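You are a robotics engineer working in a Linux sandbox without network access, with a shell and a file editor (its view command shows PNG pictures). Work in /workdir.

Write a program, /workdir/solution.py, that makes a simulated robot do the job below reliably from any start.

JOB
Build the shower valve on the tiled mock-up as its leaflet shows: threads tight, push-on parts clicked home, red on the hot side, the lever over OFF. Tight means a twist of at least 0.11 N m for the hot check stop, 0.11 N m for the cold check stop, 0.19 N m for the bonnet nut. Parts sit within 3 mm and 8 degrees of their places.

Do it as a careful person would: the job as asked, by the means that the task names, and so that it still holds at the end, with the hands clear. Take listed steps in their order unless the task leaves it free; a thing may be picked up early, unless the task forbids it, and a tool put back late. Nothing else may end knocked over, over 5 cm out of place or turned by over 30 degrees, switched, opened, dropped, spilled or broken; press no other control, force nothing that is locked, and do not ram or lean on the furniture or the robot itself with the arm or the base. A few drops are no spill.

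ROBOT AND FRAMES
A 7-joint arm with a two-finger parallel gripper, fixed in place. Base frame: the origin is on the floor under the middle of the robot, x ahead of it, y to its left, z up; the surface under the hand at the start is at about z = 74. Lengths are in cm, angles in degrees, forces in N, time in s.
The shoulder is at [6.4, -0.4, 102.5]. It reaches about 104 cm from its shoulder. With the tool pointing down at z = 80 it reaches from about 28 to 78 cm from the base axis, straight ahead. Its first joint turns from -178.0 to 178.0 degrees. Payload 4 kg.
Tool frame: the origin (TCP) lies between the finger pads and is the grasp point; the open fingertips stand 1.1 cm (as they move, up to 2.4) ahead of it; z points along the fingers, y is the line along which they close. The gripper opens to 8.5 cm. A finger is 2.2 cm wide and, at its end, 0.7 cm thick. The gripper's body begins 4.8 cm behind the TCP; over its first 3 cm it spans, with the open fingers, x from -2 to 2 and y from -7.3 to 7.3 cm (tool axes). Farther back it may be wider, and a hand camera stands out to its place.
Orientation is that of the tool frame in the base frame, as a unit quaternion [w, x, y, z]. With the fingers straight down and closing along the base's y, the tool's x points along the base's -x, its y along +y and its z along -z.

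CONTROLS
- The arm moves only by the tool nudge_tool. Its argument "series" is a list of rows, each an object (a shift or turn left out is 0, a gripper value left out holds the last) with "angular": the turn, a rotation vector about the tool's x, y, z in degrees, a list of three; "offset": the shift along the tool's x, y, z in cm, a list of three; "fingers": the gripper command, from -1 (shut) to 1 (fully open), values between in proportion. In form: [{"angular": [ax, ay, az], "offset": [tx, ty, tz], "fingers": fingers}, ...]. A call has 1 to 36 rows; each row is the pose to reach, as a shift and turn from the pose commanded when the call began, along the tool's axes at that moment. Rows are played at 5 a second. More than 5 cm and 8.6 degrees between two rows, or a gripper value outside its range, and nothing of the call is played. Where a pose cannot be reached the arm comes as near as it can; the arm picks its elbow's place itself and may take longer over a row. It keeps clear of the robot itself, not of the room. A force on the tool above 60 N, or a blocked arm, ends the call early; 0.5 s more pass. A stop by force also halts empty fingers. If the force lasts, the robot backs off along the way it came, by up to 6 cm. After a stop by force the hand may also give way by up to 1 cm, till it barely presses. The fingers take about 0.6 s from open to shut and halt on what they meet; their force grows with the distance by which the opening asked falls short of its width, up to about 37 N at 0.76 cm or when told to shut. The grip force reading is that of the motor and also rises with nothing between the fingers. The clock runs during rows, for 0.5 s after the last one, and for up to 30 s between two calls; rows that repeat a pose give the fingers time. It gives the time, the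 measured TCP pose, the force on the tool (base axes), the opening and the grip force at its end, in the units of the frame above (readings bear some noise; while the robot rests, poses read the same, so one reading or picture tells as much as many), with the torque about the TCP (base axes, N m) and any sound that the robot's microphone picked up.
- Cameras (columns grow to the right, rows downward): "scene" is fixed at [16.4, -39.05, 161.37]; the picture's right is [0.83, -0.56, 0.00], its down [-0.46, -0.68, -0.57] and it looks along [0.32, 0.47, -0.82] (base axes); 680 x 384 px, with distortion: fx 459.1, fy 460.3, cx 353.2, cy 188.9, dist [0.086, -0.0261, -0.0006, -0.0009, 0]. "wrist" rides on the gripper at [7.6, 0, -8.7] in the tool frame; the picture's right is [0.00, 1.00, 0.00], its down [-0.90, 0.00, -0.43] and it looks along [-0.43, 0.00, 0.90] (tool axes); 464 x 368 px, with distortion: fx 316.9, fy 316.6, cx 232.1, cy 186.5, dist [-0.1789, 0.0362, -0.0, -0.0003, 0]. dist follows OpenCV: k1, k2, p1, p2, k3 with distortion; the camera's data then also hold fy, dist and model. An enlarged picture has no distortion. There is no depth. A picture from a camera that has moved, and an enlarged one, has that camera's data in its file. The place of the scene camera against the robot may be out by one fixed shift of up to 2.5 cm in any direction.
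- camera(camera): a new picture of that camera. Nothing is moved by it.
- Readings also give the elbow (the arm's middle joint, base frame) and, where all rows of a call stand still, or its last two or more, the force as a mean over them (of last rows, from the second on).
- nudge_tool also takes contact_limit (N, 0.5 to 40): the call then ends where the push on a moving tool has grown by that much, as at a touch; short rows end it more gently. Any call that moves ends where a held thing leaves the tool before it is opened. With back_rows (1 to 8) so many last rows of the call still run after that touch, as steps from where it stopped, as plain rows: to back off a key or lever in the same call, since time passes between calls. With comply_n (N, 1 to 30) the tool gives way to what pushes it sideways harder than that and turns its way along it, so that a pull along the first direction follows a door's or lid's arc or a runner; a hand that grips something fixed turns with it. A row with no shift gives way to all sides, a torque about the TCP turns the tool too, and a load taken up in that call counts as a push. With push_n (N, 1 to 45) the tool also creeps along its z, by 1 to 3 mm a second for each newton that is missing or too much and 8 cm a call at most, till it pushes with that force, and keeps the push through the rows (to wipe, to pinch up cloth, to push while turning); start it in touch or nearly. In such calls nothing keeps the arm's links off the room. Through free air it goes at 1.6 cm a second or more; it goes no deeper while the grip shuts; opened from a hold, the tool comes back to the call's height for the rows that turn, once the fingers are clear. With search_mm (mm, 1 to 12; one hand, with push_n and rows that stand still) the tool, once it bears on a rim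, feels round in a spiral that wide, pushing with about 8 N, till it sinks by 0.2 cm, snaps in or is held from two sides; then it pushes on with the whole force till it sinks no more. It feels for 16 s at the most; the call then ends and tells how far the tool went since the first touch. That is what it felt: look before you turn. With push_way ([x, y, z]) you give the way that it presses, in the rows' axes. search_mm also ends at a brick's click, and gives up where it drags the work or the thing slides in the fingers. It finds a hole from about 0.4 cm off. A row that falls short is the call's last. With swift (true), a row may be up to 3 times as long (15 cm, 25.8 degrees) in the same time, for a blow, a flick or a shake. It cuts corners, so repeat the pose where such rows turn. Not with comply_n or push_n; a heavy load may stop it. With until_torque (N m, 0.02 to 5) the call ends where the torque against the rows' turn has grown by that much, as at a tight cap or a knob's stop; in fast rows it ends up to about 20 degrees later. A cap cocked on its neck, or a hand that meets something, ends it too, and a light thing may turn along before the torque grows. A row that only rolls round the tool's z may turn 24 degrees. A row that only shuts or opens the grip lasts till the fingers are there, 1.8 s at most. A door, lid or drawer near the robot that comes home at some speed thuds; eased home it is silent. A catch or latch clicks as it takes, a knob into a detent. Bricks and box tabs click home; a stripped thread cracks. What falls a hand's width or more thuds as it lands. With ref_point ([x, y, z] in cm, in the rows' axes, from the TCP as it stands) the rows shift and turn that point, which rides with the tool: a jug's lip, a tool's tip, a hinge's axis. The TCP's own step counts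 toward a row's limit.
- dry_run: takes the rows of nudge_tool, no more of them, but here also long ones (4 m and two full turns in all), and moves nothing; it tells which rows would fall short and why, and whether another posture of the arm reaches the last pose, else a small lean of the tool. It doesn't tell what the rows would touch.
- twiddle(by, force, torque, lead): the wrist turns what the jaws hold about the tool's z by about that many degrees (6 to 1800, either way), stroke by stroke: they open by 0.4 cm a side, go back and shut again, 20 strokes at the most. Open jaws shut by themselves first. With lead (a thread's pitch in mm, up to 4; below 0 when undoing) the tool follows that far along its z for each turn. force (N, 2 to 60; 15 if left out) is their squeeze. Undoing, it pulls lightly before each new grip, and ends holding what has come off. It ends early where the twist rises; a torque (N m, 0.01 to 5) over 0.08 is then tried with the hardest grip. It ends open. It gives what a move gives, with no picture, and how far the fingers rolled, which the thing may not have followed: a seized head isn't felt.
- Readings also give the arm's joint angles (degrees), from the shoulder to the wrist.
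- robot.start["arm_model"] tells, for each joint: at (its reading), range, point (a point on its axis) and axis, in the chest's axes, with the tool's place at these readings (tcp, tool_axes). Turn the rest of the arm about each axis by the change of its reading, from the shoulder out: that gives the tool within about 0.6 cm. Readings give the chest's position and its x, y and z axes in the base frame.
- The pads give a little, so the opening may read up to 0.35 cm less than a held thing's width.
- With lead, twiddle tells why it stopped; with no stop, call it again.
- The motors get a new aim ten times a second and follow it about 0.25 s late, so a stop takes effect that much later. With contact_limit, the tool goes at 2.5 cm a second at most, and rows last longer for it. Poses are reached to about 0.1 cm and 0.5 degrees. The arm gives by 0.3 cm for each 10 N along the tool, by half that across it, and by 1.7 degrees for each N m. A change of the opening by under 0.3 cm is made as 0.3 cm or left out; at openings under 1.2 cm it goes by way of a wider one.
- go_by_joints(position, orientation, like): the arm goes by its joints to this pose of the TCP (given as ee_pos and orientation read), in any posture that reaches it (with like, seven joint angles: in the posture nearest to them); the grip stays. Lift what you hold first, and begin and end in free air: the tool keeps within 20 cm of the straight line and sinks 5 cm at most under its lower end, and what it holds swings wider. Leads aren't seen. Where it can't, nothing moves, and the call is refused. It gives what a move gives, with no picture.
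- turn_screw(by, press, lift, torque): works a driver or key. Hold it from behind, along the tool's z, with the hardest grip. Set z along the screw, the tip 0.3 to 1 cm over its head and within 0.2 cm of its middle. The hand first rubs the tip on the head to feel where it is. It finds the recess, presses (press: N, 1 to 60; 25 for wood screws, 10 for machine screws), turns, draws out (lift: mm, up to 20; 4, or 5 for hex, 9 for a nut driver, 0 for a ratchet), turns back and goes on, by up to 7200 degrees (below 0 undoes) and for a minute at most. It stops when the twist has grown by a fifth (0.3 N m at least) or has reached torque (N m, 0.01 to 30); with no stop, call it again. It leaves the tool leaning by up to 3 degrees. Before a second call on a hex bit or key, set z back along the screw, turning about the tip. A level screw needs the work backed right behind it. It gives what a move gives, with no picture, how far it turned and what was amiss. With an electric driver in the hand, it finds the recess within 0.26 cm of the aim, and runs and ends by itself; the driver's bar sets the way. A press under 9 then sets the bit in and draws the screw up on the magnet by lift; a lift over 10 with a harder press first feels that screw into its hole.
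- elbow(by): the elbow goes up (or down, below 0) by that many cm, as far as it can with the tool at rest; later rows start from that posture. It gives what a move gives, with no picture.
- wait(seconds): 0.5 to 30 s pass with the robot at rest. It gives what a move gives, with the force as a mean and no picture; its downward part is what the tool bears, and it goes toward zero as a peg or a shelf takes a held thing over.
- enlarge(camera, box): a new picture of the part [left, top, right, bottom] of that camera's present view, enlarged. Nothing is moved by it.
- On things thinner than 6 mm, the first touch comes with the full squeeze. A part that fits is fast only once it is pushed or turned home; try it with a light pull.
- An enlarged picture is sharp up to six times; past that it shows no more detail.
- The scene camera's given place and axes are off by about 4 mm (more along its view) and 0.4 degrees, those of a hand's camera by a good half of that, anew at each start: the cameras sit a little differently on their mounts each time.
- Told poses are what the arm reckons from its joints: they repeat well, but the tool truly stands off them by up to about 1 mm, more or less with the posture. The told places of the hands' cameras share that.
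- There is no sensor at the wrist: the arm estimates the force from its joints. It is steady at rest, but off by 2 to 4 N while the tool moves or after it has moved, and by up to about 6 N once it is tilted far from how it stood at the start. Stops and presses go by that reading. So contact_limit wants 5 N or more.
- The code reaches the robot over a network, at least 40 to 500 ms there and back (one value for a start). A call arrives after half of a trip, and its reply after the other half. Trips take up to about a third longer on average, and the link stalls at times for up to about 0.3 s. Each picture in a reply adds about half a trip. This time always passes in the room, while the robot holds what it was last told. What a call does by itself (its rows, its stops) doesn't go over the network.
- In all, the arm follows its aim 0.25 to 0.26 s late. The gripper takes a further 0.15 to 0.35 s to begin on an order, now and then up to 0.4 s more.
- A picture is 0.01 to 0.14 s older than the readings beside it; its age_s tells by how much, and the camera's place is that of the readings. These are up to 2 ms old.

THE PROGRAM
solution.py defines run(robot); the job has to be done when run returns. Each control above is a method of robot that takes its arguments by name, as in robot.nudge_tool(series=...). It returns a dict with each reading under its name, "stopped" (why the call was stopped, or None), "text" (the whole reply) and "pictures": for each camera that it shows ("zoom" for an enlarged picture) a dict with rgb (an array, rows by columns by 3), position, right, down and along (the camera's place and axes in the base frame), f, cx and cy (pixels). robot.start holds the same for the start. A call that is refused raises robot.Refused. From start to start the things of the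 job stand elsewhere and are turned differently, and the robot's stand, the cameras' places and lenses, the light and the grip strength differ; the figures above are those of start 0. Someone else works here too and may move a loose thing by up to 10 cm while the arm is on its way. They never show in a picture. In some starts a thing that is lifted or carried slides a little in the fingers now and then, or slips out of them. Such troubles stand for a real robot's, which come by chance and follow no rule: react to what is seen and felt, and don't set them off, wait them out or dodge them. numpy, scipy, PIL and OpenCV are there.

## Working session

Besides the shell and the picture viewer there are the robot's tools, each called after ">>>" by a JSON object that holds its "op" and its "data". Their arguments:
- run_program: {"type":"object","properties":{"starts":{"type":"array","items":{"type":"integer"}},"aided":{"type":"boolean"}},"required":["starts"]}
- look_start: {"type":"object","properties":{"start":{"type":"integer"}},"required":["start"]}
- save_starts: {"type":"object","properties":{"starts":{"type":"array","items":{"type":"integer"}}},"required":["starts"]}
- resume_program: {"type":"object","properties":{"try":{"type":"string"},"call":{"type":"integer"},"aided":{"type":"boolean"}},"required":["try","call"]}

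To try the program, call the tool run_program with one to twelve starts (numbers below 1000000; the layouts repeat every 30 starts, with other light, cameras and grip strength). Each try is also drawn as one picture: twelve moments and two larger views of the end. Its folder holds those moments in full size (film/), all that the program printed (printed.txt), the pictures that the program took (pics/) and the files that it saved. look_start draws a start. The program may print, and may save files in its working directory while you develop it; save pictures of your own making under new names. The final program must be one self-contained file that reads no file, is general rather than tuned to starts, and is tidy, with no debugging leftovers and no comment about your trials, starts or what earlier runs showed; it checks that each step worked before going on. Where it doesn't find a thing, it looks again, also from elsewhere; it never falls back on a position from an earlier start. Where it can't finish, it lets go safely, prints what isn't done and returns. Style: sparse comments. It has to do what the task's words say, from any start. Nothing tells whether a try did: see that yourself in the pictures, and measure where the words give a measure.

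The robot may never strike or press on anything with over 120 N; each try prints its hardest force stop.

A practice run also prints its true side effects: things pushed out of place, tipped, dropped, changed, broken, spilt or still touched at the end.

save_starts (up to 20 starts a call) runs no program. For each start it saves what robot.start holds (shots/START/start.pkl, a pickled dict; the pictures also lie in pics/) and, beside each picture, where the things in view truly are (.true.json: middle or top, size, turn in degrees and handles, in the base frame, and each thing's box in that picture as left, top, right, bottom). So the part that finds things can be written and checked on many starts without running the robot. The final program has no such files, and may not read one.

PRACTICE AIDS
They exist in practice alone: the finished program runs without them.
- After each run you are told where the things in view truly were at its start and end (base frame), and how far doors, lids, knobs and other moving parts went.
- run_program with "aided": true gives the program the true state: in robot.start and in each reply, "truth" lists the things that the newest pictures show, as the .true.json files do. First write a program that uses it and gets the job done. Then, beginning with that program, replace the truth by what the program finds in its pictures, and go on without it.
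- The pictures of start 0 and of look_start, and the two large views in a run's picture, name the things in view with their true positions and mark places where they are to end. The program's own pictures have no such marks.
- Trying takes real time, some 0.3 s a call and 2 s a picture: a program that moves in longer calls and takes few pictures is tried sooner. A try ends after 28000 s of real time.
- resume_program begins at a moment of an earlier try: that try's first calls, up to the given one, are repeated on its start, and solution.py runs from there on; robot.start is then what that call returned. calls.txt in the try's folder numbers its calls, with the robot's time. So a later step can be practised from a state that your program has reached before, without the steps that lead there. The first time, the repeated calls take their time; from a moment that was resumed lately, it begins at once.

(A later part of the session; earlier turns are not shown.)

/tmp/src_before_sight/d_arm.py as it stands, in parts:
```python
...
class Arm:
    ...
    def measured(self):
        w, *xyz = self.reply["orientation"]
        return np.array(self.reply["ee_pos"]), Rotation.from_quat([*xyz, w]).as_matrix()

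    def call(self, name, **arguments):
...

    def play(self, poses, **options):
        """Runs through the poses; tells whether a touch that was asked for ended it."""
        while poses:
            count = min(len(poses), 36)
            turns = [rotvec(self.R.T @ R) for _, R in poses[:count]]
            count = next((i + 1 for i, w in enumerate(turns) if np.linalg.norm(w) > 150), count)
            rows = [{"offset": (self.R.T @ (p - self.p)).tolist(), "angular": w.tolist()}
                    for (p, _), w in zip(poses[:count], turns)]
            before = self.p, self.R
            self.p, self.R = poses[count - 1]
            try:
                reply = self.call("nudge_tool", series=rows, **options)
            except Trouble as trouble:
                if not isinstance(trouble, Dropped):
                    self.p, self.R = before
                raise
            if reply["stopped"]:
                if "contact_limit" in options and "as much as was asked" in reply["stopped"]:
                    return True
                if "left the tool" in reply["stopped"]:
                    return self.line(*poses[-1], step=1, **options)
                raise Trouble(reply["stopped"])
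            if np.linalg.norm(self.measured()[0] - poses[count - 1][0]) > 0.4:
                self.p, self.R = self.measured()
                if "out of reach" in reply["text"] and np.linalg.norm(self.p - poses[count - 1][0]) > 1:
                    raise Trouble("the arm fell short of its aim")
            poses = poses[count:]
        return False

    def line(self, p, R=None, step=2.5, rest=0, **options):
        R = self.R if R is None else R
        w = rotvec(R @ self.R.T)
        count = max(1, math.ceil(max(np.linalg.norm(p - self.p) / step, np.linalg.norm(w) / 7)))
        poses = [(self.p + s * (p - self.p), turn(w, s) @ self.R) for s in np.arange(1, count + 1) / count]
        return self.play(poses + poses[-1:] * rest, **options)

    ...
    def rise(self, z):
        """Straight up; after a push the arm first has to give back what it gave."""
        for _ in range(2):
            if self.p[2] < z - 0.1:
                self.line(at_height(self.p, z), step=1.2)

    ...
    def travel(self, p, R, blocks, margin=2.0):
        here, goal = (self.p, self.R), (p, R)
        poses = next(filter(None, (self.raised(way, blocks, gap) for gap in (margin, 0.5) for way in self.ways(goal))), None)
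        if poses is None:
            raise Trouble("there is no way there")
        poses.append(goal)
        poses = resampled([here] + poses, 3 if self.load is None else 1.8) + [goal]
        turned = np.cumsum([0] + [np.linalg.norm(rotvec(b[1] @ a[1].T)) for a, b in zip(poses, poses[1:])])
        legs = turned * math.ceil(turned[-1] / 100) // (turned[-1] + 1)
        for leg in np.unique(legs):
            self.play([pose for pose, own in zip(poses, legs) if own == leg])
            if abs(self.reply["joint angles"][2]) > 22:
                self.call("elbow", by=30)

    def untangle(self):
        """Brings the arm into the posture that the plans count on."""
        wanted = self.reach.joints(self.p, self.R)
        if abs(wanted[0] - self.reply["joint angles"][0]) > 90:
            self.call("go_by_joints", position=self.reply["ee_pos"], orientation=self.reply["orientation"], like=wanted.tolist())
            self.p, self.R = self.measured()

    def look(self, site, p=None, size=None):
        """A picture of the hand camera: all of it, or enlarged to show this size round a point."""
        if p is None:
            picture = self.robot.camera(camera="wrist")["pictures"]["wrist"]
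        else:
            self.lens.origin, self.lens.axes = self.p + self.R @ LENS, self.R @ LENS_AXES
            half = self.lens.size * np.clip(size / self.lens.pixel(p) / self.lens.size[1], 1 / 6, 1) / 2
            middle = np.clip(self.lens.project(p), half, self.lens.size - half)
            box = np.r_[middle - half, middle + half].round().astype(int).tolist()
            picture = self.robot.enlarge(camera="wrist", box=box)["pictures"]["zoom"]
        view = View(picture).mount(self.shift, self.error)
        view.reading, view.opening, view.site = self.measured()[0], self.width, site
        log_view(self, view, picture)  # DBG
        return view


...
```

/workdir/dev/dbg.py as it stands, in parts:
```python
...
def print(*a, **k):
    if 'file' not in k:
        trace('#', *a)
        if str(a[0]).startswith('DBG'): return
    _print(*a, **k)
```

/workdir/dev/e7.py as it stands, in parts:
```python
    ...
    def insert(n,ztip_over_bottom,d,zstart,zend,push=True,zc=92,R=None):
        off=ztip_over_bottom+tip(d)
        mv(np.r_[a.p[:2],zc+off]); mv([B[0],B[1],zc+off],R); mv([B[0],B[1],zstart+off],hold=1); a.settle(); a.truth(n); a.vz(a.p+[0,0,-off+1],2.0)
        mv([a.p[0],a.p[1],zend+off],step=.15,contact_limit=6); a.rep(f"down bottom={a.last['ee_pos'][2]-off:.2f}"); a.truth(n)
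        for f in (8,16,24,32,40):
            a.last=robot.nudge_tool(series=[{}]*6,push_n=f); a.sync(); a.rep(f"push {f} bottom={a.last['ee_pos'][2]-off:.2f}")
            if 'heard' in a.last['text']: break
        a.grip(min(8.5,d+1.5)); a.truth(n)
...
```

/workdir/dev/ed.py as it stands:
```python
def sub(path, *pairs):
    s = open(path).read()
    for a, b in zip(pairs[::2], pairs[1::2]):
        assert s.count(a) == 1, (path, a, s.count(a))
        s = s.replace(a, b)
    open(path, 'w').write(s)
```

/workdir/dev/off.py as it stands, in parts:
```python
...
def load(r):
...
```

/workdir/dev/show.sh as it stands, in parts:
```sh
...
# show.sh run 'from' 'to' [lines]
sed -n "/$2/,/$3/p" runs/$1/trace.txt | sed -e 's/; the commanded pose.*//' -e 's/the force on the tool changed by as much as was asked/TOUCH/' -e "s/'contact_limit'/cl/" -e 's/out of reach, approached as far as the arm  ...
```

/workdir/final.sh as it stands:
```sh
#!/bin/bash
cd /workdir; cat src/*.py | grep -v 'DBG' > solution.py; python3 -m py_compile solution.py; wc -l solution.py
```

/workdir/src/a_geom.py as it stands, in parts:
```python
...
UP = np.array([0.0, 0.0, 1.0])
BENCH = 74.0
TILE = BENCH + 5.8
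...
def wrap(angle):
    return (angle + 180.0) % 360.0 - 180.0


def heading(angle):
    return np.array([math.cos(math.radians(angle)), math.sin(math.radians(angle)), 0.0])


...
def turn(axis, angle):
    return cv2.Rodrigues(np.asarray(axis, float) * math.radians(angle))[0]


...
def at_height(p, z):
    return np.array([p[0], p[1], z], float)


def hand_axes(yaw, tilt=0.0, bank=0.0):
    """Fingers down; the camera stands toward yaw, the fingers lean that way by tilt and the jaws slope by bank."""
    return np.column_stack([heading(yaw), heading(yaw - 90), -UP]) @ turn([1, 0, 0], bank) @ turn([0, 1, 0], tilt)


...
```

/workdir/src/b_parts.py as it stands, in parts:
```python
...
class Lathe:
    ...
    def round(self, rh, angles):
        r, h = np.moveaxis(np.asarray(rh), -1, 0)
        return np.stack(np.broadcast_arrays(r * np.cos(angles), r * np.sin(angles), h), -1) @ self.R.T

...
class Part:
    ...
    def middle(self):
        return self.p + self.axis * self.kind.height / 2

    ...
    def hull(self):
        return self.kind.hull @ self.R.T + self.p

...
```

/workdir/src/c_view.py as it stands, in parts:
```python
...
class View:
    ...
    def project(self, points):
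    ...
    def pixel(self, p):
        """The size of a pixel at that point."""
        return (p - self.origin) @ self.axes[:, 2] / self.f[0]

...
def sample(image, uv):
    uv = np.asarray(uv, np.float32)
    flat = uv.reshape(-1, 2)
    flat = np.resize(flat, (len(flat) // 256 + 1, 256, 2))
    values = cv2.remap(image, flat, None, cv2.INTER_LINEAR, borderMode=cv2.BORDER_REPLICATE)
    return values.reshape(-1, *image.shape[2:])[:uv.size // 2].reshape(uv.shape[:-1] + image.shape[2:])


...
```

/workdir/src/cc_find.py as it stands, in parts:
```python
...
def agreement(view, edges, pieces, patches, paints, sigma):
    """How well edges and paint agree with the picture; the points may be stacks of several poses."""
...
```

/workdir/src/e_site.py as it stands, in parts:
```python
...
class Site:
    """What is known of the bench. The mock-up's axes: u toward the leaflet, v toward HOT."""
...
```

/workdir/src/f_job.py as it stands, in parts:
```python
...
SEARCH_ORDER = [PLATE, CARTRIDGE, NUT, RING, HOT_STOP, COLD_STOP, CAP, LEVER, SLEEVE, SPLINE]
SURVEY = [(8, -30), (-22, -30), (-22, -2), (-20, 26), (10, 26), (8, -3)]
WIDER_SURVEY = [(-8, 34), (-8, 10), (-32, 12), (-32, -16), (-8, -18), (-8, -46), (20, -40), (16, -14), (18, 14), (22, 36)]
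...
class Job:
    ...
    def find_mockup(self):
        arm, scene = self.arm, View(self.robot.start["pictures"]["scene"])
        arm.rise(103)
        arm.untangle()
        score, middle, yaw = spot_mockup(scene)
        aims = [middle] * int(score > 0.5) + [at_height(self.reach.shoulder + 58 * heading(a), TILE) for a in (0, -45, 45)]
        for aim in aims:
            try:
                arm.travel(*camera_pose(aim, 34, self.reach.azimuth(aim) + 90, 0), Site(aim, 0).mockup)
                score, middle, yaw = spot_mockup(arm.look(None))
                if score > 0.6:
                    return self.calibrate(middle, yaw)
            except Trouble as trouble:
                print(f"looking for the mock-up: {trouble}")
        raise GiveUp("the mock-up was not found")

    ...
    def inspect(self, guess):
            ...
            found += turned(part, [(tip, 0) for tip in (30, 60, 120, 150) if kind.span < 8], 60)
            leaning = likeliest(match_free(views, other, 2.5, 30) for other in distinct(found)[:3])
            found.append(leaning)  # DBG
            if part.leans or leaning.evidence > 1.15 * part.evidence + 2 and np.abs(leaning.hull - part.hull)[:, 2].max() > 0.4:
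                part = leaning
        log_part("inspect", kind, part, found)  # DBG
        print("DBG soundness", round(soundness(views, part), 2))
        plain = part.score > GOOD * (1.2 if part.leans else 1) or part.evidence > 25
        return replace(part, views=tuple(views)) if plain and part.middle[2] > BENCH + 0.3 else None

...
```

```bash
cd /workdir; grep -l "go_by" runs/02*/trace.txt | tr '\n' ' '; grep -h -B2 " go_by" runs/02*/trace.txt | cut -c1-170 | head -8; python3 - <<'E'
import pickle,numpy as np
for s in range(20):
    st=pickle.load(open(f'shots/{s}/start.pkl','rb')); print(s, st['ee_pos'], np.round(st['joint angles']).astype(int).tolist(), end=' | ' if s%2==0 else '\n')
E
```

```text
runs/022_start11/trace.txt   16.4 go_by 0  [44.2, -1.71, 104.43] [180.1, -0.2, 0.2] F [-0.1, -1.5, 0.9] w 8.51 j [7, 11, 12, 95, -2, 74, -175] 
0 [36.23, 31.55, 102.74] [45, 19, -1, 87, 0, 74, 134] | 1 [50.27, -6.51, 104.07] [13, 21, 32, 84, -11, 78, -161]
2 [38.5, -25.16, 111.62] [-16, 14, 30, 79, -7, 89, -135] | 3 [47.45, -26.59, 103.73] [-14, 27, 32, 76, -14, 81, -135]
4 [46.23, -28.54, 106.45] [-18, 27, 30, 71, -13, 86, -134] | 5 [46.78, -27.67, 104.37] [-16, 27, 31, 74, -14, 82, -134]
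6 [44.33, -31.42, 106.76] [-29, 26, 17, 70, -8, 86, -134] | 7 [47.16, 27.07, 106.77] [22, 26, -18, 70, 8, 85, 140]
8 [29.9, -34.91, 109.19] [-52, 15, 4, 80, -1, 85, -123] | 9 [40.69, -28.95, 102.07] [-32, 21, 12, 86, -4, 74, -136]
10 [34.92, 29.93, 103.18] [44, 16, -3, 90, 1, 74, 133] | 11 [44.21, -1.72, 104.4] [121, -43, 80, 96, 42, 92, 137]
12 [37.08, -27.21, 111.35] [-20, 14, 28, 79, -7, 88, -132] | 13 [38.68, 24.83, 111.63] [32, 13, -6, 78, 1, 88, 142]
14 [45.28, -7.87, 108.43] [4, 12, 20, 86, -4, 82, -164] | 15 [44.09, 12.91, 109.51] [-26, 24, -68, 82, 23, 89, 139]
16 [41.81, 33.35, 101.09] [41, 26, -2, 79, 1, 75, 136] | 17 [48.32, -25.54, 102.58] [-10, 28, 36, 77, -16, 80, -135]
18 [37.44, -26.64, 100.76] [-29, 16, 15, 95, -4, 69, -135] | 19 [43.13, -15.91, 111.2] [-4, 12, 25, 81, -5, 88, -151]
```

```bash
cd /workdir; cat > /tmp/e.py <<'E'
import sys; sys.path.insert(0,'dev')
from ed import sub
s=open('src/d_arm.py').read()
a=s.index('    def untangle(self):'); b=s.index('    def look(self')
s=s[:a]+'''    def untangle(self):
        """Where the shoulder or the wrist has flipped, brings the arm back, high up, to the posture that plans count on."""
        reach, joints = self.reach, self.reply["joint angles"]
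        if joints[5] > 0 and abs(reach.joints(self.p, self.R)[0] - joints[0]) < 90:
            return
        azimuth = reach.azimuth(self.p)
        p, R = at_height(reach.shoulder + 45 * heading(azimuth), 106), hand_axes(azimuth)
        unwound = self.R @ turn(UP, math.copysign(25, joints[6]))
        for pose in ((self.p + 6 * UP, unwound), (p, unwound)):
            self.line(*pose, may_fall_short=True)
        x, y, z, w = Rotation.from_matrix(R).as_quat()
        self.call("go_by_joints", position=p.tolist(), orientation=[w, x, y, z], like=reach.joints(p, R).tolist())
        self.p, self.R = self.measured()

'''+s[b:]
open('src/d_arm.py','w').write(s)
sub('src/d_arm.py','def play(self, poses, **options):','def play(self, poses, may_fall_short=False, **options):',
'''                if "out of reach" in reply["text"] and np.linalg.norm(self.p - poses[count - 1][0]) > 1:
''','''                if "out of reach" in reply["text"] and np.linalg.norm(self.p - poses[count - 1][0]) > 1 and not may_fall_short:
''',
'''        here, goal = (self.p, self.R), (p, R)
''','''        self.untangle()
        here, goal = (self.p, self.R), (p, R)
''')
sub('src/f_job.py','''        arm.untangle()
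''','',
'part.middle[2] > BENCH + 0.3 else', 'part.hull[:, 2].min() > BENCH - 0.8 else')
E
python3 /tmp/e.py; cat > dev/flip.py <<'E'

def run(robot):
    arm = Arm(robot); arm.rise(103); blocks = Site(np.array([60., 0, TILE]), 0).mockup
    for p, ang in [((58, -3, 96), (76, 80)), ((62, 20, 97), (10, 30)), ((55, -2, 96), (75, 0)), ((50, -25, 96), (-20, 20)), ((50, -20, 96), (-140, -20))]:
        try:
            p, R = np.array(p, float), hand_axes(*ang)
            arm.travel(p + 8 * UP, R, blocks)
            print("at", arm.reply["time_s"], arm.reply["ee_pos"], np.round(arm.reply["joint angles"]))
            q = arm.reach.joints(p + 8 * UP, R); q[4] = wrap(q[4] + 180); q[5] *= -1; q[6] = wrap(q[6] + 180)
            arm.call("go_by_joints", position=arm.reply["ee_pos"], orientation=arm.reply["orientation"], like=q.tolist())
            arm.line(p - 6 * UP)
            print("flipped", arm.reply["time_s"], arm.reply["ee_pos"], np.round(arm.reply["joint angles"]))
            arm.untangle()
            print("back", arm.reply["time_s"], arm.reply["ee_pos"], np.round(arm.reply["joint angles"]), arm.reply["stopped"])
        except Trouble as t: print("trouble", t)
E
./build.sh dev/flip.py
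```

```text
(no output)
```

>>> {"op": "run_program", "data": {"starts": [11]}}

```text
start 11: the program ran to its end; ended at 182 s after 37 calls; force stops 0; side effects: none; picture: runs/026_start11/film.png
truly, at the start (base frame, cm): scald limit ring middle [55.6, -31.1, 74.8], turned 58.0 degrees; chrome sleeve middle [73.5, -46.4, 76.5], turned 46.0 degrees; shower trim plate middle [46.1, 17.7, 75.6], turned -177.0 degrees; hot check stop middle [56.9, -51.2, 75.0], turned 3.0 degrees; cold check stop middle [41.7, -16.9, 75.0], turned -151.0 degrees; mixer cartridge middle [74.9, -3.4, 75.7], turned 75.0 degrees; bonnet nut middle [49.3, -33.4, 75.3], turned -174.0 degrees; handle spline middle [67.3, -29.3, 74.9], turned 97.0 degrees; shower lever middle [87.0, 20.9, 75.8], turned 100.0 degrees; index cap middle [55.2, -23.3, 74.7], turned -18.0 degrees
truly, at the end (base frame, cm): scald limit ring middle [55.6, -31.1, 74.8], turned 58.0 degrees; chrome sleeve middle [73.5, -46.4, 76.5], turned 46.0 degrees; shower trim plate middle [46.1, 17.7, 75.6], turned -177.0 degrees; hot check stop middle [56.9, -51.2, 75.0], turned 3.0 degrees; cold check stop middle [41.7, -16.9, 75.0], turned -151.0 degrees; mixer cartridge middle [74.9, -3.4, 75.7], turned 75.0 degrees; bonnet nut middle [49.3, -33.4, 75.3], turned -174.0 degrees; handle spline middle [67.3, -29.3, 74.9], turned 97.0 degrees; shower lever middle [87.0, 20.9, 75.8], turned 100.0 degrees; index cap middle [55.2, -23.3, 74.7], turned -18.0 degrees
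at 17.6 [57.99, -2.98, 104.03] [-46.  50. -17.  82. -59.  91. 131.]
flipped 35.4 [57.96, -3.02, 90.0] [-36.  64.  -0.  82. 114. -94. -31.]
back 50.8 [50.91, -2.57, 106.02] [-4. 19.  0. 80. -0. 80.  1.] None
at 53.5 [62.11, 19.98, 104.81] [ 20.  21.  -4.  88.  12.  43. -21.]
flipped 67.5 [62.01, 19.88, 90.85] [  16.   31.  -11.  102. -145.  -22.  136.]
back 80.9 [48.39, 15.14, 106.02] [20. 19.  1. 80. -0. 80.  1.] None
at 83.3 [54.97, -2.09, 103.99] [-6. 26. -6. 74.  2. 81. 76.]
flipped 97.7 [54.83, -2.07, 89.99] [ -21.   36.  -30.   89. -160.  -60. -120.]
back 113.6 [50.97, -1.9, 105.98] [-4. 19. -2. 80.  0. 80. -0.] None
at 116.1 [50.16, -24.98, 104.13] [-26.  14.   7.  94.  -8.  52.  17.]
flipped 128.2 [50.11, -25.09, 90.13] [ -16.   25.   23.  109.  150.  -30. -142.]
back 143.8 [45.16, -22.19, 105.94] [-30.  20.  -1.  80.   1.  80.  -1.] None
at 148.3 [49.93, -20.05, 104.13] [-24.  20.  18.  86. -27.  73. -91.]
flipped 165.2 [49.94, -20.07, 90.07] [-38.  29.  -2. 100. 155. -48.  94.]
back 182.2 [46.97, -18.59, 105.98] [-25.  19.  -0.  80.   0.  80.  -0.] None
```

```bash
cd /workdir; ./final.sh; awk 'length($0) > 128 {print FILENAME":"FNR": "length($0)": "$0}' src/*.py | grep -v DBG; python3 - <<'E'
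import ast,collections
src=open('solution.py').read(); t=ast.parse(src)
loads=collections.Counter(n.id for n in ast.walk(t) if isinstance(n,ast.Name) and isinstance(n.ctx,ast.Load))
attrs=collections.Counter(n.attr for n in ast.walk(t) if isinstance(n,ast.Attribute) and isinstance(n.ctx,ast.Load))
for n in ast.walk(t):
    if isinstance(n,(ast.FunctionDef,ast.ClassDef)) and not loads[n.name] and not attrs[n.name] and not n.name.startswith('__'): print('unused def',n.name)
    if isinstance(n,ast.Attribute) and isinstance(n.ctx,ast.Store) and not attrs[n.attr]: print('unused attr',n.attr)
    if isinstance(n,(ast.Import,ast.ImportFrom)):
        for a in n.names:
            if not loads[a.asname or a.name]: print('unused import',a.name)
    if isinstance(n,ast.FunctionDef):
        st={m.id for m in ast.walk(n) if isinstance(m,ast.Name) and isinstance(m.ctx,ast.Store)}|{a.arg for a in n.args.args}
        ld={m.id for m in ast.walk(n) if isinstance(m,ast.Name) and isinstance(m.ctx,ast.Load)}
        if st-ld-{'_','self'}: print(n.name,'unused',st-ld-{'_','self'})
for n in t.body:
    if isinstance(n,ast.Assign):
        for m in ast.walk(n):
            if isinstance(m,ast.Name) and isinstance(m.ctx,ast.Store) and not loads[m.id]: print('unused const',m.id)
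import builtins
defined={n.id for n in ast.walk(t) if isinstance(n,ast.Name) and isinstance(n.ctx,ast.Store)}|{n.name for n in ast.walk(t) if isinstance(n,(ast.FunctionDef,ast.ClassDef,ast.ExceptHandler))}|{a.arg for a in ast.walk(t) if isinstance(a,ast.arg)}|{a.asname or a.name for a in ast.walk(t) if isinstance(a,ast.alias)}|set(dir(builtins))
print('undefined',set(loads)-defined)
E
```

```text
1747 solution.py
src/b_parts.py:59: 130:         return np.vstack([self.round(ring, np.linspace(0, 2 * np.pi, int(9 + 6 * ring[0] / spacing))) for ring in rings]) + self.p
src/c_view.py:141: 129:         sides = np.array([sample(ink, view.project(line + s * (half + steps[:, None, None]) * across)).mean(1) for s in (1, -1)])
src/cc_find.py:65: 133:         worst.append(agreement(view, edges, 5 * weights[..., None] * pieces, patches, paints, 0.025 / view.pixel(part.middle)).min())
src/d_arm.py:141: 135:             shift, options = (outward, {"push_n": force, "push_way": (-self.R[2]).tolist()}) if force <= 45 else (outward + upward, {})
src/d_arm.py:142: 133:             self.call("nudge_tool", series=[{"offset": (shift * (last - force) * s).tolist()} for s in (0.6, 1, 1, 1, 1)], **options)
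src/e_site.py:154: 131:     for (rank, (low, high, width, wall, ends)), tilt, bank, spare in itertools.product(enumerate(grips), tilts, banks, (1.5, 0.7)):
src/e_site.py:165: 136:                 limits = [(R[2], part.hull[:, 2].min() + 0.2 - middle[2]), (axes @ limit[0], limit[1] - limit[0][2] * (low + high) / 2)]
src/f_job.py:67: 131:                  for u, v, distance, roll, tilt in [(0, 0, 26, 90, 0), (1, 9, 15, 90, 0), (1, -9, 15, 90, 0), (-4, -14, 36, 0, 20),
src/f_job.py:68: 132:                                                     (0, 0, 24, 0, 0), (-4, 14, 36, 0, 20), (1, 9, 15, -90, 0), (1, -9, 15, -90, 0)]]
src/f_job.py:329: 133:                 arm.call("nudge_tool", series=[{"offset": [0, 0, 0]}] * 3, push_n=14, search_mm=reach, push_way=(-arm.R[2]).tolist())
undefined set()
```

```bash
cd /workdir; cat > /tmp/e.py <<'E'
import sys; sys.path.insert(0,'dev')
from ed import sub
sub('src/b_parts.py','''        return np.vstack([self.round(ring, np.linspace(0, 2 * np.pi, int(9 + 6 * ring[0] / spacing))) for ring in rings]) + self.p
''','''        points = [self.round(ring, np.linspace(0, 2 * np.pi, int(9 + 6 * ring[0] / spacing))) for ring in rings]
        return np.vstack(points) + self.p
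''')
sub('src/c_view.py','''        sides = np.array([sample(ink, view.project(line + s * (half + steps[:, None, None]) * across)).mean(1) for s in (1, -1)])
''','''        out = (half + steps[:, None, None]) * across
        sides = np.array([sample(ink, view.project(line + s * out)).mean(1) for s in (1, -1)])
''')
sub('src/cc_find.py','''        worst.append(agreement(view, edges, 5 * weights[..., None] * pieces, patches, paints, 0.025 / view.pixel(part.middle)).min())
''','''        sigma = 0.025 / view.pixel(part.middle)
        worst.append(agreement(view, edges, 5 * weights[..., None] * pieces, patches, paints, sigma).min())
''')
sub('src/d_arm.py','''            shift, options = (outward, {"push_n": force, "push_way": (-self.R[2]).tolist()}) if force <= 45 else (outward + upward, {})
            self.call("nudge_tool", series=[{"offset": (shift * (last - force) * s).tolist()} for s in (0.6, 1, 1, 1, 1)], **options)
''','''            options = {"push_n": force, "push_way": (-self.R[2]).tolist()} if force <= 45 else {}
            shift = (outward if options else outward + upward) * (last - force)
            self.call("nudge_tool", series=[{"offset": (shift * s).tolist()} for s in (0.6, 1, 1, 1, 1)], **options)
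''')
sub('src/e_site.py','''    for (rank, (low, high, width, wall, ends)), tilt, bank, spare in itertools.product(enumerate(grips), tilts, banks, (1.5, 0.7)):
        if ends and bank:
''','''    for rank, tilt, bank, spare in itertools.product(range(len(grips)), tilts, banks, (1.5, 0.7)):
        low, high, width, wall, ends = grips[rank]
        if ends and bank:
''',
'''                limits = [(R[2], part.hull[:, 2].min() + 0.2 - middle[2]), (axes @ limit[0], limit[1] - limit[0][2] * (low + high) / 2)]
                limits += [(-wall * axes[:, 2], (low - high) / 2)]
''','''                limits = [(R[2], part.hull[:, 2].min() + 0.2 - middle[2]),
                          (axes @ limit[0], limit[1] - limit[0][2] * (low + high) / 2),
                          (-wall * axes[:, 2], (low - high) / 2)]
''')
sub('src/f_job.py','''                 for u, v, distance, roll, tilt in [(0, 0, 26, 90, 0), (1, 9, 15, 90, 0), (1, -9, 15, 90, 0), (-4, -14, 36, 0, 20),
                                                    (0, 0, 24, 0, 0), (-4, 14, 36, 0, 20), (1, 9, 15, -90, 0), (1, -9, 15, -90, 0)]]
''','''                 for u, v, distance, roll, tilt in LABEL_VIEWS]
''',
'''SURVEY = [(8, -30)''','''# Where the camera looks, in the mock-up's axes; for the labels also from how far, and the hand's roll and tilt.
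LABEL_VIEWS = [(0, 0, 26, 90, 0), (1, 9, 15, 90, 0), (1, -9, 15, 90, 0), (-4, -14, 36, 0, 20),
               (0, 0, 24, 0, 0), (-4, 14, 36, 0, 20), (1, 9, 15, -90, 0), (1, -9, 15, -90, 0)]
SURVEY = [(8, -30)''',
'''                arm.call("nudge_tool", series=[{"offset": [0, 0, 0]}] * 3, push_n=14, search_mm=reach, push_way=(-arm.R[2]).tolist())
''','''                still, down = [{"offset": [0, 0, 0]}] * 3, (-arm.R[2]).tolist()
                arm.call("nudge_tool", series=still, push_n=14, search_mm=reach, push_way=down)
''')
E
python3 /tmp/e.py; python3 dev/p5.py 0 3 hot cap 2>&1 | tail -14; ./build.sh; python3 -m py_compile solution.py
```

```text
hot check stop (0, 0) r47 w2.1 t0b-0>0 None low 0.55 0s
hot check stop (0, 0) r61 w2.1 t0b-0>0 None low 0.55 0s
hot check stop (90, 0) r45 w2.1 t-24b-0>66 None low 0.51 2s
hot check stop (90, 0) r48 w2.1 t-8b8>82 None low 0.50 2s
hot check stop (180, 0) r45 w2.1 t-24b-0>66 (90, 0) low 0.24 | w2.1 t-24b-0>66 None low 0.51 4s
hot check stop (180, 0) r61 w2.1 t62b-0>-28 (90, 0) low 0.26 | w2.1 t-24b-0>66 None low 0.51 3s
index cap (0, 0) r42 w2.2 t0b-0>0 None low 0.85 0s
index cap (0, 0) r43 w2.2 t0b-0>0 None low 0.85 0s
index cap (180, 0) r57 w2.2 t62b-0>-28 (90, 0) low 0.03 | w2.2 t-16b-0>74 None low 0.80 2s
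index cap (180, 0) r61 w2.2 t62b-0>-28 (90, 0) low 0.03 | w2.2 t-16b-0>74 None low 0.80 2s
index cap (51, 0) r47 w2.2 t40b-0>-11 None low 0.81 1s
index cap (51, 0) r47 w2.2 t-16b-0>35 None low 0.81 1s
index cap (90, 0) r50 w2.2 t-16b-0>74 None low 0.80 1s
index cap (90, 0) r57 w2.2 t-16b-0>74 None low 0.80 1s
```

>>> {"op": "run_program", "data": {"starts": [62,63,64,65,66,69,71,72,73,74], "aided": true}}

```text
start 62: the program ran to its end; ended at 1094 s after 423 calls; force stops 0; side effects: none; picture: runs/027_start62/film.png
truly, at the start (base frame, cm): scald limit ring middle [73.9, -13.9, 74.8], turned -155.0 degrees; chrome sleeve middle [69.7, -23.6, 76.5], turned 113.0 degrees; shower trim plate middle [51.1, 21.9, 75.6], turned -173.0 degrees; hot check stop middle [44.8, -20.9, 75.0], turned 120.0 degrees; cold check stop middle [68.3, -11.1, 75.0], turned 155.0 degrees; mixer cartridge middle [57.8, -21.1, 75.7], turned 157.0 degrees; bonnet nut middle [47.3, 2.1, 75.3], turned -106.0 degrees; handle spline middle [53.4, -10.3, 74.9], turned -148.0 degrees; shower lever middle [82.8, 32.8, 75.8], turned -155.0 degrees; index cap middle [79.1, -36.2, 74.7], turned 137.0 degrees
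truly, at the end (base frame, cm): chrome sleeve middle [65.0, 3.0, 82.1], turned 135.0 degrees; shower trim plate middle [65.0, 3.0, 81.4], turned -91.0 degrees; shower lever middle [61.8, 2.9, 86.6], turned -89.0 degrees; index cap middle [65.0, 3.0, 88.6], turned -163.0 degrees
The valve is built.

start 63: the program ran to its end; ended at 1069 s after 439 calls; force stops 0; side effects: none; picture: runs/027_start63/film.png
truly, at the start (base frame, cm): scald limit ring middle [26.7, -35.9, 74.8], turned 121.0 degrees; chrome sleeve middle [8.5, -57.2, 76.5], turned 59.0 degrees; shower trim plate middle [49.5, -20.7, 75.6], turned -39.0 degrees; hot check stop middle [23.2, -67.5, 75.0], turned 13.0 degrees; cold check stop middle [35.1, -64.2, 75.0], turned 131.0 degrees; mixer cartridge middle [30.8, -79.8, 75.7], turned -171.0 degrees; bonnet nut middle [21.1, -60.4, 75.3], turned -91.0 degrees; shower lever middle [64.0, -33.7, 75.8], turned 120.0 degrees; index cap middle [27.6, -40.9, 74.7], turned -145.0 degrees
truly, at the end (base frame, cm): chrome sleeve middle [44.6, -47.4, 82.1], turned 59.0 degrees; shower trim plate middle [44.6, -47.5, 81.4], turned -135.0 degrees; shower lever middle [42.2, -45.1, 86.6], turned -134.0 degrees; index cap middle [44.5, -47.4, 88.6], turned -130.0 degrees
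The valve is built.

start 64: the program ran to its end; ended at 1118 s after 436 calls; force stops 0; side effects: none; picture: runs/027_start64/film.png
truly, at the start (base frame, cm): scald limit ring middle [71.4, -8.3, 74.8], turned 132.0 degrees; chrome sleeve middle [54.2, -20.7, 76.5], turned -128.0 degrees; shower trim plate middle [57.0, 27.5, 75.6], turned 43.0 degrees; hot check stop middle [46.7, -17.8, 75.0], turned 144.0 degrees; cold check stop middle [65.5, -13.4, 75.0], turned 12.0 degrees; mixer cartridge middle [52.9, -10.9, 75.7], turned -175.0 degrees; bonnet nut middle [63.1, -27.6, 75.3], turned 147.0 degrees; handle spline middle [46.6, -3.4, 74.9], turned 174.0 degrees; shower lever middle [77.5, 25.6, 75.8], turned -134.0 degrees; index cap middle [46.1, -22.8, 74.7], turned 85.0 degrees; blue pex stub middle [31.7, -64.8, 88.8], turned -175.0 degrees
truly, at the end (base frame, cm): chrome sleeve middle [60.0, 8.0, 82.1], turned -62.0 degrees; shower trim plate middle [60.1, 8.0, 81.4], turned -90.0 degrees; shower lever middle [56.8, 8.1, 86.6], turned -92.0 degrees; index cap middle [60.0, 8.0, 88.6], turned 115.0 degrees
trim plate: the part slipped out of the fingers
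The valve is built.

start 65: the program ran to its end; ended at 525 s after 211 calls; force stops 0; side effects: none; picture: runs/027_start65/film.png
truly, at the start (base frame, cm): scald limit ring middle [52.1, -20.7, 74.8], turned -89.0 degrees; chrome sleeve middle [45.4, -11.4, 76.5], turned -36.0 degrees; shower trim plate middle [46.3, 18.8, 75.6], turned 108.0 degrees; hot check stop middle [60.2, -20.6, 75.0], turned -118.0 degrees; cold check stop middle [56.2, -38.7, 75.0], turned -16.0 degrees; mixer cartridge middle [82.1, -19.7, 75.7], turned -105.0 degrees; bonnet nut middle [71.1, -19.0, 75.3], turned -153.0 degrees; handle spline middle [83.6, -31.9, 74.9], turned -146.0 degrees; shower lever middle [72.3, 19.5, 75.8], turned -166.0 degrees; index cap middle [53.1, -33.3, 74.7], turned -99.0 degrees; blue pex stub middle [36.7, -69.8, 88.8], turned -175.0 degrees; brass pex elbow middle [13.5, -74.0, 89.0], turned -46.0 degrees; red pex stub middle [36.7, -78.8, 88.8], turned -175.0 degrees
truly, at the end (base frame, cm): scald limit ring middle [52.1, -20.7, 74.8], turned -89.0 degrees; chrome sleeve middle [45.4, -11.4, 76.5], turned -36.0 degrees; shower trim plate middle [46.3, 18.8, 75.6], turned 108.0 degrees; hot check stop middle [65.0, 8.5, 80.2], turned -38.0 degrees; mixer cartridge middle [82.1, -19.7, 75.7], turned -105.0 degrees; bonnet nut middle [71.1, -19.0, 75.3], turned -153.0 degrees; handle spline middle [83.6, -31.9, 74.9], turned -146.0 degrees; shower lever middle [72.3, 19.5, 75.8], turned -166.0 degrees; index cap middle [53.1, -33.3, 74.7], turned -99.0 degrees
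cold check stop: it did not come tight at its place
Stopped: the cold check stop was not found. Not done: cold check stop, mixer cartridge, bonnet nut, scald limit ring, chrome sleeve, trim plate, handle spline, lever, index cap.

start 66: the program ran to its end; ended at 1096 s after 405 calls; force stops 0; side effects: none; picture: runs/027_start66/film.png
truly, at the start (base frame, cm): scald limit ring middle [15.8, -52.0, 74.8], turned -86.0 degrees; chrome sleeve middle [39.7, -61.8, 76.5], turned 113.0 degrees; shower trim plate middle [58.4, -17.0, 75.6], turned 70.0 degrees; hot check stop middle [23.9, -67.9, 75.0], turned 166.0 degrees; cold check stop middle [30.0, -51.7, 75.0], turned 44.0 degrees; mixer cartridge middle [30.1, -29.0, 75.7], turned -27.0 degrees; bonnet nut middle [16.7, -43.4, 75.3], turned 53.0 degrees; handle spline middle [21.8, -37.5, 74.9], turned -177.0 degrees; shower lever middle [82.2, -19.1, 75.8], turned 79.0 degrees; index cap middle [32.0, -47.6, 74.7], turned -92.0 degrees
truly, at the end (base frame, cm): chrome sleeve middle [51.6, -40.2, 82.1], turned 146.0 degrees; shower trim plate middle [51.7, -40.2, 81.4], turned -135.0 degrees; shower lever middle [49.3, -38.0, 86.6], turned -135.0 degrees; index cap middle [51.6, -40.3, 88.6], turned -77.0 degrees
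The valve is built.

start 69: the program ran to its end; ended at 1023 s after 441 calls; force stops 0; side effects: none; picture: runs/027_start69/film.png
truly, at the start (base frame, cm): scald limit ring middle [47.2, -24.8, 74.8], turned 83.0 degrees; chrome sleeve middle [55.4, -37.6, 76.5], turned 166.0 degrees; shower trim plate middle [52.2, 17.7, 75.6], turned 31.0 degrees; hot check stop middle [73.9, -13.1, 75.0], turned 95.0 degrees; cold check stop middle [77.6, -31.0, 75.0], turned 119.0 degrees; mixer cartridge middle [33.8, -8.6, 75.7], turned -152.0 degrees; bonnet nut middle [62.8, -26.6, 75.3], turned 76.0 degrees; handle spline middle [68.2, -35.7, 74.9], turned 14.0 degrees; shower lever middle [82.5, 26.5, 75.8], turned -48.0 degrees; index cap middle [36.3, -36.7, 74.7], turned 16.0 degrees
truly, at the end (base frame, cm): chrome sleeve middle [60.1, -2.0, 82.1], turned 130.0 degrees; shower trim plate middle [60.0, -2.0, 81.4], turned -90.0 degrees; shower lever middle [56.8, -2.0, 86.6], turned -91.0 degrees; index cap middle [60.0, -2.0, 88.6], turned 66.0 degrees
chrome sleeve: the part slipped out of the fingers
The valve is built.

start 71: the program ran to its end; ended at 1067 s after 434 calls; force stops 0; side effects: none; picture: runs/027_start71/film.png
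truly, at the start (base frame, cm): scald limit ring middle [55.6, -31.1, 74.8], turned 58.0 degrees; chrome sleeve middle [73.5, -46.4, 76.5], turned 46.0 degrees; shower trim plate middle [46.1, 17.7, 75.6], turned -177.0 degrees; hot check stop middle [56.9, -51.2, 75.0], turned 3.0 degrees; cold check stop middle [41.7, -16.9, 75.0], turned -151.0 degrees; mixer cartridge middle [74.9, -3.4, 75.7], turned 75.0 degrees; bonnet nut middle [49.3, -33.4, 75.3], turned -174.0 degrees; handle spline middle [67.3, -29.3, 74.9], turned 97.0 degrees; shower lever middle [87.0, 20.9, 75.8], turned 100.0 degrees; index cap middle [55.2, -23.3, 74.7], turned -18.0 degrees
truly, at the end (base frame, cm): chrome sleeve middle [59.9, -7.0, 82.1], turned 122.0 degrees; shower trim plate middle [59.9, -6.9, 81.4], turned -90.0 degrees; shower lever middle [56.8, -7.0, 86.7], turned -91.0 degrees; index cap middle [60.1, -7.0, 88.6], turned 32.0 degrees
trim plate: the part slipped out of the fingers
The valve is built.

start 72: the program ran to its end; ended at 1090 s after 443 calls; force stops 0; side effects: none; picture: runs/027_start72/film.png
truly, at the start (base frame, cm): scald limit ring middle [74.5, -8.4, 74.8], turned -167.0 degrees; chrome sleeve middle [62.5, -33.6, 76.5], turned -145.0 degrees; shower trim plate middle [55.7, 27.5, 75.6], turned -117.0 degrees; hot check stop middle [53.0, -26.1, 75.0], turned -96.0 degrees; cold check stop middle [73.7, -20.5, 75.0], turned -42.0 degrees; mixer cartridge middle [55.6, -16.5, 75.7], turned 174.0 degrees; bonnet nut middle [81.3, -20.1, 75.3], turned 85.0 degrees; handle spline middle [44.8, -10.6, 74.9], turned -30.0 degrees; shower lever middle [74.8, 29.5, 75.8], turned -180.0 degrees; index cap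 middle [46.6, -20.2, 74.7], turned -9.0 degrees; blue pex stub middle [31.7, -64.8, 88.8], turned -175.0 degrees
truly, at the end (base frame, cm): chrome sleeve middle [60.0, 8.0, 82.1], turned -70.0 degrees; shower trim plate middle [60.0, 8.0, 81.4], turned -91.0 degrees; shower lever middle [56.7, 8.0, 86.6], turned -91.0 degrees; index cap middle [60.0, 8.0, 88.6], turned 21.0 degrees
scald limit ring: it is not where it was
The valve is built.

start 73: the program ran to its end; ended at 1007 s after 431 calls; force stops 0; side effects: none; picture: runs/027_start73/film.png
truly, at the start (base frame, cm): scald limit ring middle [54.2, -22.9, 74.8], turned -26.0 degrees; chrome sleeve middle [53.0, -36.1, 76.5], turned -63.0 degrees; shower trim plate middle [50.2, 24.8, 75.6], turned -78.0 degrees; hot check stop middle [67.6, 11.3, 75.0], turned -75.0 degrees; cold check stop middle [49.2, -16.8, 75.0], turned 80.0 degrees; mixer cartridge middle [73.7, -26.5, 75.7], turned 52.0 degrees; bonnet nut middle [74.4, -9.2, 75.3], turned 12.0 degrees; handle spline middle [48.5, -27.3, 74.9], turned -28.0 degrees; shower lever middle [69.4, 29.2, 75.8], turned 179.0 degrees; index cap middle [78.4, -36.1, 74.7], turned -35.0 degrees
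truly, at the end (base frame, cm): chrome sleeve middle [60.0, -2.0, 82.1], turned -68.0 degrees; shower trim plate middle [60.1, -2.0, 81.4], turned -90.0 degrees; shower lever middle [56.8, -2.0, 86.6], turned -90.0 degrees; index cap middle [60.0, -2.0, 88.6], turned 23.0 degrees
hot check stop: it is not where it was
The valve is built.

start 74: the program ran to its end; ended at 1036 s after 418 calls; force stops 0; side effects: none; picture: runs/027_start74/film.png
truly, at the start (base frame, cm): scald limit ring middle [74.5, 11.6, 74.8], turned 164.0 degrees; chrome sleeve middle [72.7, -5.5, 76.5], turned -163.0 degrees; shower trim plate middle [61.2, 33.8, 75.6], turned -175.0 degrees; hot check stop middle [53.6, -8.9, 75.0], turned -176.0 degrees; cold check stop middle [72.0, -16.0, 75.0], turned -43.0 degrees; mixer cartridge middle [57.6, -17.3, 75.7], turned -16.0 degrees; bonnet nut middle [53.9, -32.8, 75.3], turned -132.0 degrees; handle spline middle [76.2, -24.8, 74.9], turned -111.0 degrees; shower lever middle [43.6, 17.2, 75.8], turned -100.0 degrees; index cap middle [40.3, -5.1, 74.7], turned 19.0 degrees; shower valve leaflet middle [88.9, 8.0, 87.3], turned -90.0 degrees
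truly, at the end (base frame, cm): chrome sleeve middle [60.0, 8.0, 82.1], turned -98.0 degrees; shower trim plate middle [60.0, 8.0, 81.4], turned -90.0 degrees; shower lever middle [56.7, 7.9, 86.6], turned -89.0 degrees; index cap middle [60.0, 8.0, 88.6], turned 30.0 degrees
lever: it is not where it was
The valve is built.
```

```bash
cd /workdir; sed -n '/== cold/,/did not come/p' runs/027_start65/trace.txt | sed 's/ j \[[^]]*\]//; s/the commanded pose now.*//; s/the force on the tool changed by as much as was asked/TOUCH/' | cut -c1-230 | tail -48; grep "^\*" runs/027_start65/trace.txt | tail -2 | cut -c1-200
```

```text
  254.9 nudge 2  [56.22, -38.76, 76.95] [-40.3, -0.1, -0.0] F [-0.2, -0.5, 1.6] w 3.56 
  256.0 nudge 2  [56.23, -38.71, 76.91] [-39.9, 0.3, 0.2] F [0.1, -0.7, 1.5] w 3.56 
  257.1 nudge 2  [56.04, -38.69, 76.93] [-39.9, 0.2, 0.2] F [1.1, -0.4, 1.3] w 3.56 
  258.4 nudge 1  [56.08, -38.68, 76.96] [-39.9, -0.3, 0.4] F [0.7, -0.3, 0.9] w 2.09 
  260.1 nudge 4 {'contact_limit': 30} [56.16, -38.7, 79.46] [-39.9, -0.2, 0.3] F [0.0, -0.2, -1.1] w 2.09 
  265.4 nudge 23  [56.98, -2.43, 85.19] [-59.8, -0.2, 0.0] F [0.5, -1.5, -0.4] w 2.09 
  267.3 nudge 6  [64.98, -2.52, 85.18] [-59.8, -0.2, 0.0] F [-0.5, -0.2, -0.8] w 2.09 
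  view 22 held cold check stop
* held cold check stop 0.45/3.8 d [0.29 0.08 0.14] w [-0.   1.1  0. ] 0.67/8.0 d [0.09 0.03 0.15] w [  0.  -28.5  -0. ] at [65.05 -2.79 83.15] | true ([65.0, -2.6, 82.9], -36.0, 1)
  270.3 nudge 8  [64.52, -2.86, 85.11] [-4.1, 15.1, -0.0] F [-0.2, -0.6, 0.8] w 2.09 
  272.6 nudge 8  [64.23, -3.22, 84.99] [45.0, 28.6, -0.1] F [-0.2, -1.6, 0.8] w 2.09 
  275.4 elbow 0 {'by': 30} [64.18, -3.21, 85.03] [44.9, 28.5, -0.1] F [-0.7, -1.2, 0.1] w 2.09 ['out of reach, approached as far as the arm can: row 1']
  view 23 held cold check stop
* held cold check stop 0.71/8.4 d [-0.    0.01 -0.01] w [ 0.  -0.2 -0. ] 0.71/8.4 d [-0.02  0.01  0.01] w [ 0.  -0.2 -0. ] at [64.96 -2.45 83.28] | true ([65.0, -2.4, 83.0], 84.0, 29)
  277.1 nudge 2  [64.18, -3.22, 85.01] [44.9, 28.5, -0.1] F [-0.7, -1.3, 0.2] w 2.09 
  279.4 nudge 10 {'contact_limit': 7} [64.22, -3.23, 83.59] [44.9, 28.5, -0.1] F [-0.4, -2.2, 2.7] w 2.09 ["stopped in row 8: TOUCH; 
  280.8 nudge 5 {'contact_limit': 7} [64.27, -3.26, 83.59] [44.9, 28.5, 0.2] F [-0.2, -1.4, 2.4] w 2.09 ["stopped in row 3: TOUCH; 
# DBG short 1.11 
  286.3 nudge 3 {'push_n': 14, 'search_mm': 3} [63.79, -3.63, 82.73] [44.9, 29.2, -0.6] F [-0.4, -1.1, 2.6] w 2.04 ['the tool went since the first touch: [-0.48, -0.4, -0.86]', 'stopped in row 3: it sank and bears again, or is hel
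# DBG searched 0.26 
  287.6 nudge 1  [63.86, -3.68, 82.72] [44.9, 29.2, -0.6] F [-0.3, -0.7, 1.6] w 3.04 
  288.6 nudge 2  [63.85, -3.67, 84.92] [44.9, 29.2, -0.6] F [-0.2, -0.7, 0.5] w 3.04 
  290.4 nudge 5  [65.05, -2.48, 84.88] [44.9, 0.2, 0.2] F [-0.2, -0.8, -0.1] w 3.04 
  291.7 elbow 0 {'by': 30} [65.05, -2.52, 84.88] [44.9, 0.2, 0.2] F [-0.3, -1.3, -0.6] w 3.04 ['out of reach, approached as far as the arm can: row 1']
  292.8 nudge 2  [64.99, -2.5, 84.87] [45.0, -0.2, -0.3] F [-0.2, -1.0, 0.2] w 3.04 
  294.3 nudge 4 {'contact_limit': 7} [64.99, -2.44, 82.84] [45.0, -0.3, -0.4] F [0.0, 0.4, 2.0] w 3.04 
  295.4 nudge 2  [64.98, -2.46, 82.96] [45.0, -0.3, 0.2] F [0.4, 0.8, 0.9] w 3.04 
  310.8 twidd 0 {'by': 1500, 'lead': 1.5, 'torque': 0.18} [65.02, -2.48, 82.86] [20.0, -0.1, 0.1] F [0.6, 0.3, -0.4] w 0.0 ['fingers rolled: 21.0', 'strokes: 1', 'stopped: the grip shut on nothing']
# DBG twiddle 0.02 the grip shut on nothing stopped: the grip shut on nothing
  312.1 nudge 1  [65.02, -2.48, 82.86] [20.0, -0.1, 0.1] F [0.6, 0.3, -0.4] w 3.0 
  313.2 nudge 2  [65.01, -2.49, 84.9] [20.0, -0.1, 0.0] F [0.6, -0.1, -2.7] w 3.0 
  314.3 nudge 2  [65.02, -2.49, 84.86] [20.0, -0.1, 0.1] F [0.6, -0.1, -2.6] w 3.0 
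  315.6 nudge 1  [65.02, -2.49, 84.86] [20.0, -0.1, 0.1] F [0.6, -0.2, -2.8] w 0.0 
  316.6 nudge 2  [65.02, -2.49, 84.86] [20.0, -0.1, 0.0] F [0.6, -0.1, -2.8] w 0.0 
  318.8 nudge 7 {'contact_limit': 7} [64.99, -2.49, 82.89] [20.0, -0.1, 0.1] F [0.9, -0.9, 1.0] w 0.0 
# DBG touch -1.3
  319.8 nudge 2  [64.94, -2.46, 85.0] [20.0, -0.1, 0.0] F [-0.2, -1.2, -1.4] w 0.0 
  320.9 nudge 2  [64.94, -2.45, 84.96] [20.0, -0.1, 0.1] F [-0.2, -1.3, -1.3] w 0.0 
  322.4 nudge 1  [64.94, -2.45, 84.98] [19.9, 0.1, -0.4] F [-0.1, -2.0, -0.6] w 3.28 
  323.5 nudge 2  [64.94, -2.45, 84.96] [19.9, 0.1, -0.4] F [-0.2, -2.1, -0.5] w 3.28 
  324.6 nudge 2  [65.01, -2.48, 84.9] [20.0, -0.1, 0.1] F [-0.4, -1.5, 0.2] w 3.28 
  326.3 nudge 5 {'contact_limit': 7} [64.99, -2.49, 82.83] [20.0, -0.1, 0.1] F [0.6, -2.4, 1.3] w 3.28 
  327.4 nudge 2  [64.99, -2.49, 82.89] [20.0, -0.1, 0.0] F [0.8, -2.3, 1.2] w 3.28 
  330.5 twidd 0 {'by': -1200, 'lead': -1.5, 'torque': 0.36} [64.99, -2.5, 82.89] [20.0, 0.2, 0.2] F [0.6, -1.9, 0.4] w 0.0 ['fingers rolled: 0.0', 'strokes: 0', 'stopped: the jaws are shut, and hold nothing']
# DBG twiddle -0.01 the jaws are shut, and hold nothing stopped: the jaws are shut, and hold nothing
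  331.8 nudge 1  [64.99, -2.5, 82.89] [20.0, 0.2, 0.2] F [0.5, -1.9, 0.3] w 3.0 
  332.9 nudge 2  [65.03, -2.43, 84.9] [20.0, 0.2, 0.2] F [-0.1, -0.7, -1.9] w 3.0 
# cold check stop: it did not come tight at its place
* sight cold check stop 0.19/-0.6 at [18.86 16.83 75.  ] tip 0 yaw 0 | true ([59.6, -3.4, 76.3], -17.0, 90)
* sight cold check stop 0.23/0.2 at [64.67  9.63 80.81] tip 180 yaw 0 | true ([59.6, -3.4, 76.3], -17.0, 90)
```

```bash
cd /workdir; python3 dev/sv.py 3 1.0 027_start65:18,22,22+,21,23,23+
```

```text
(no output)
```

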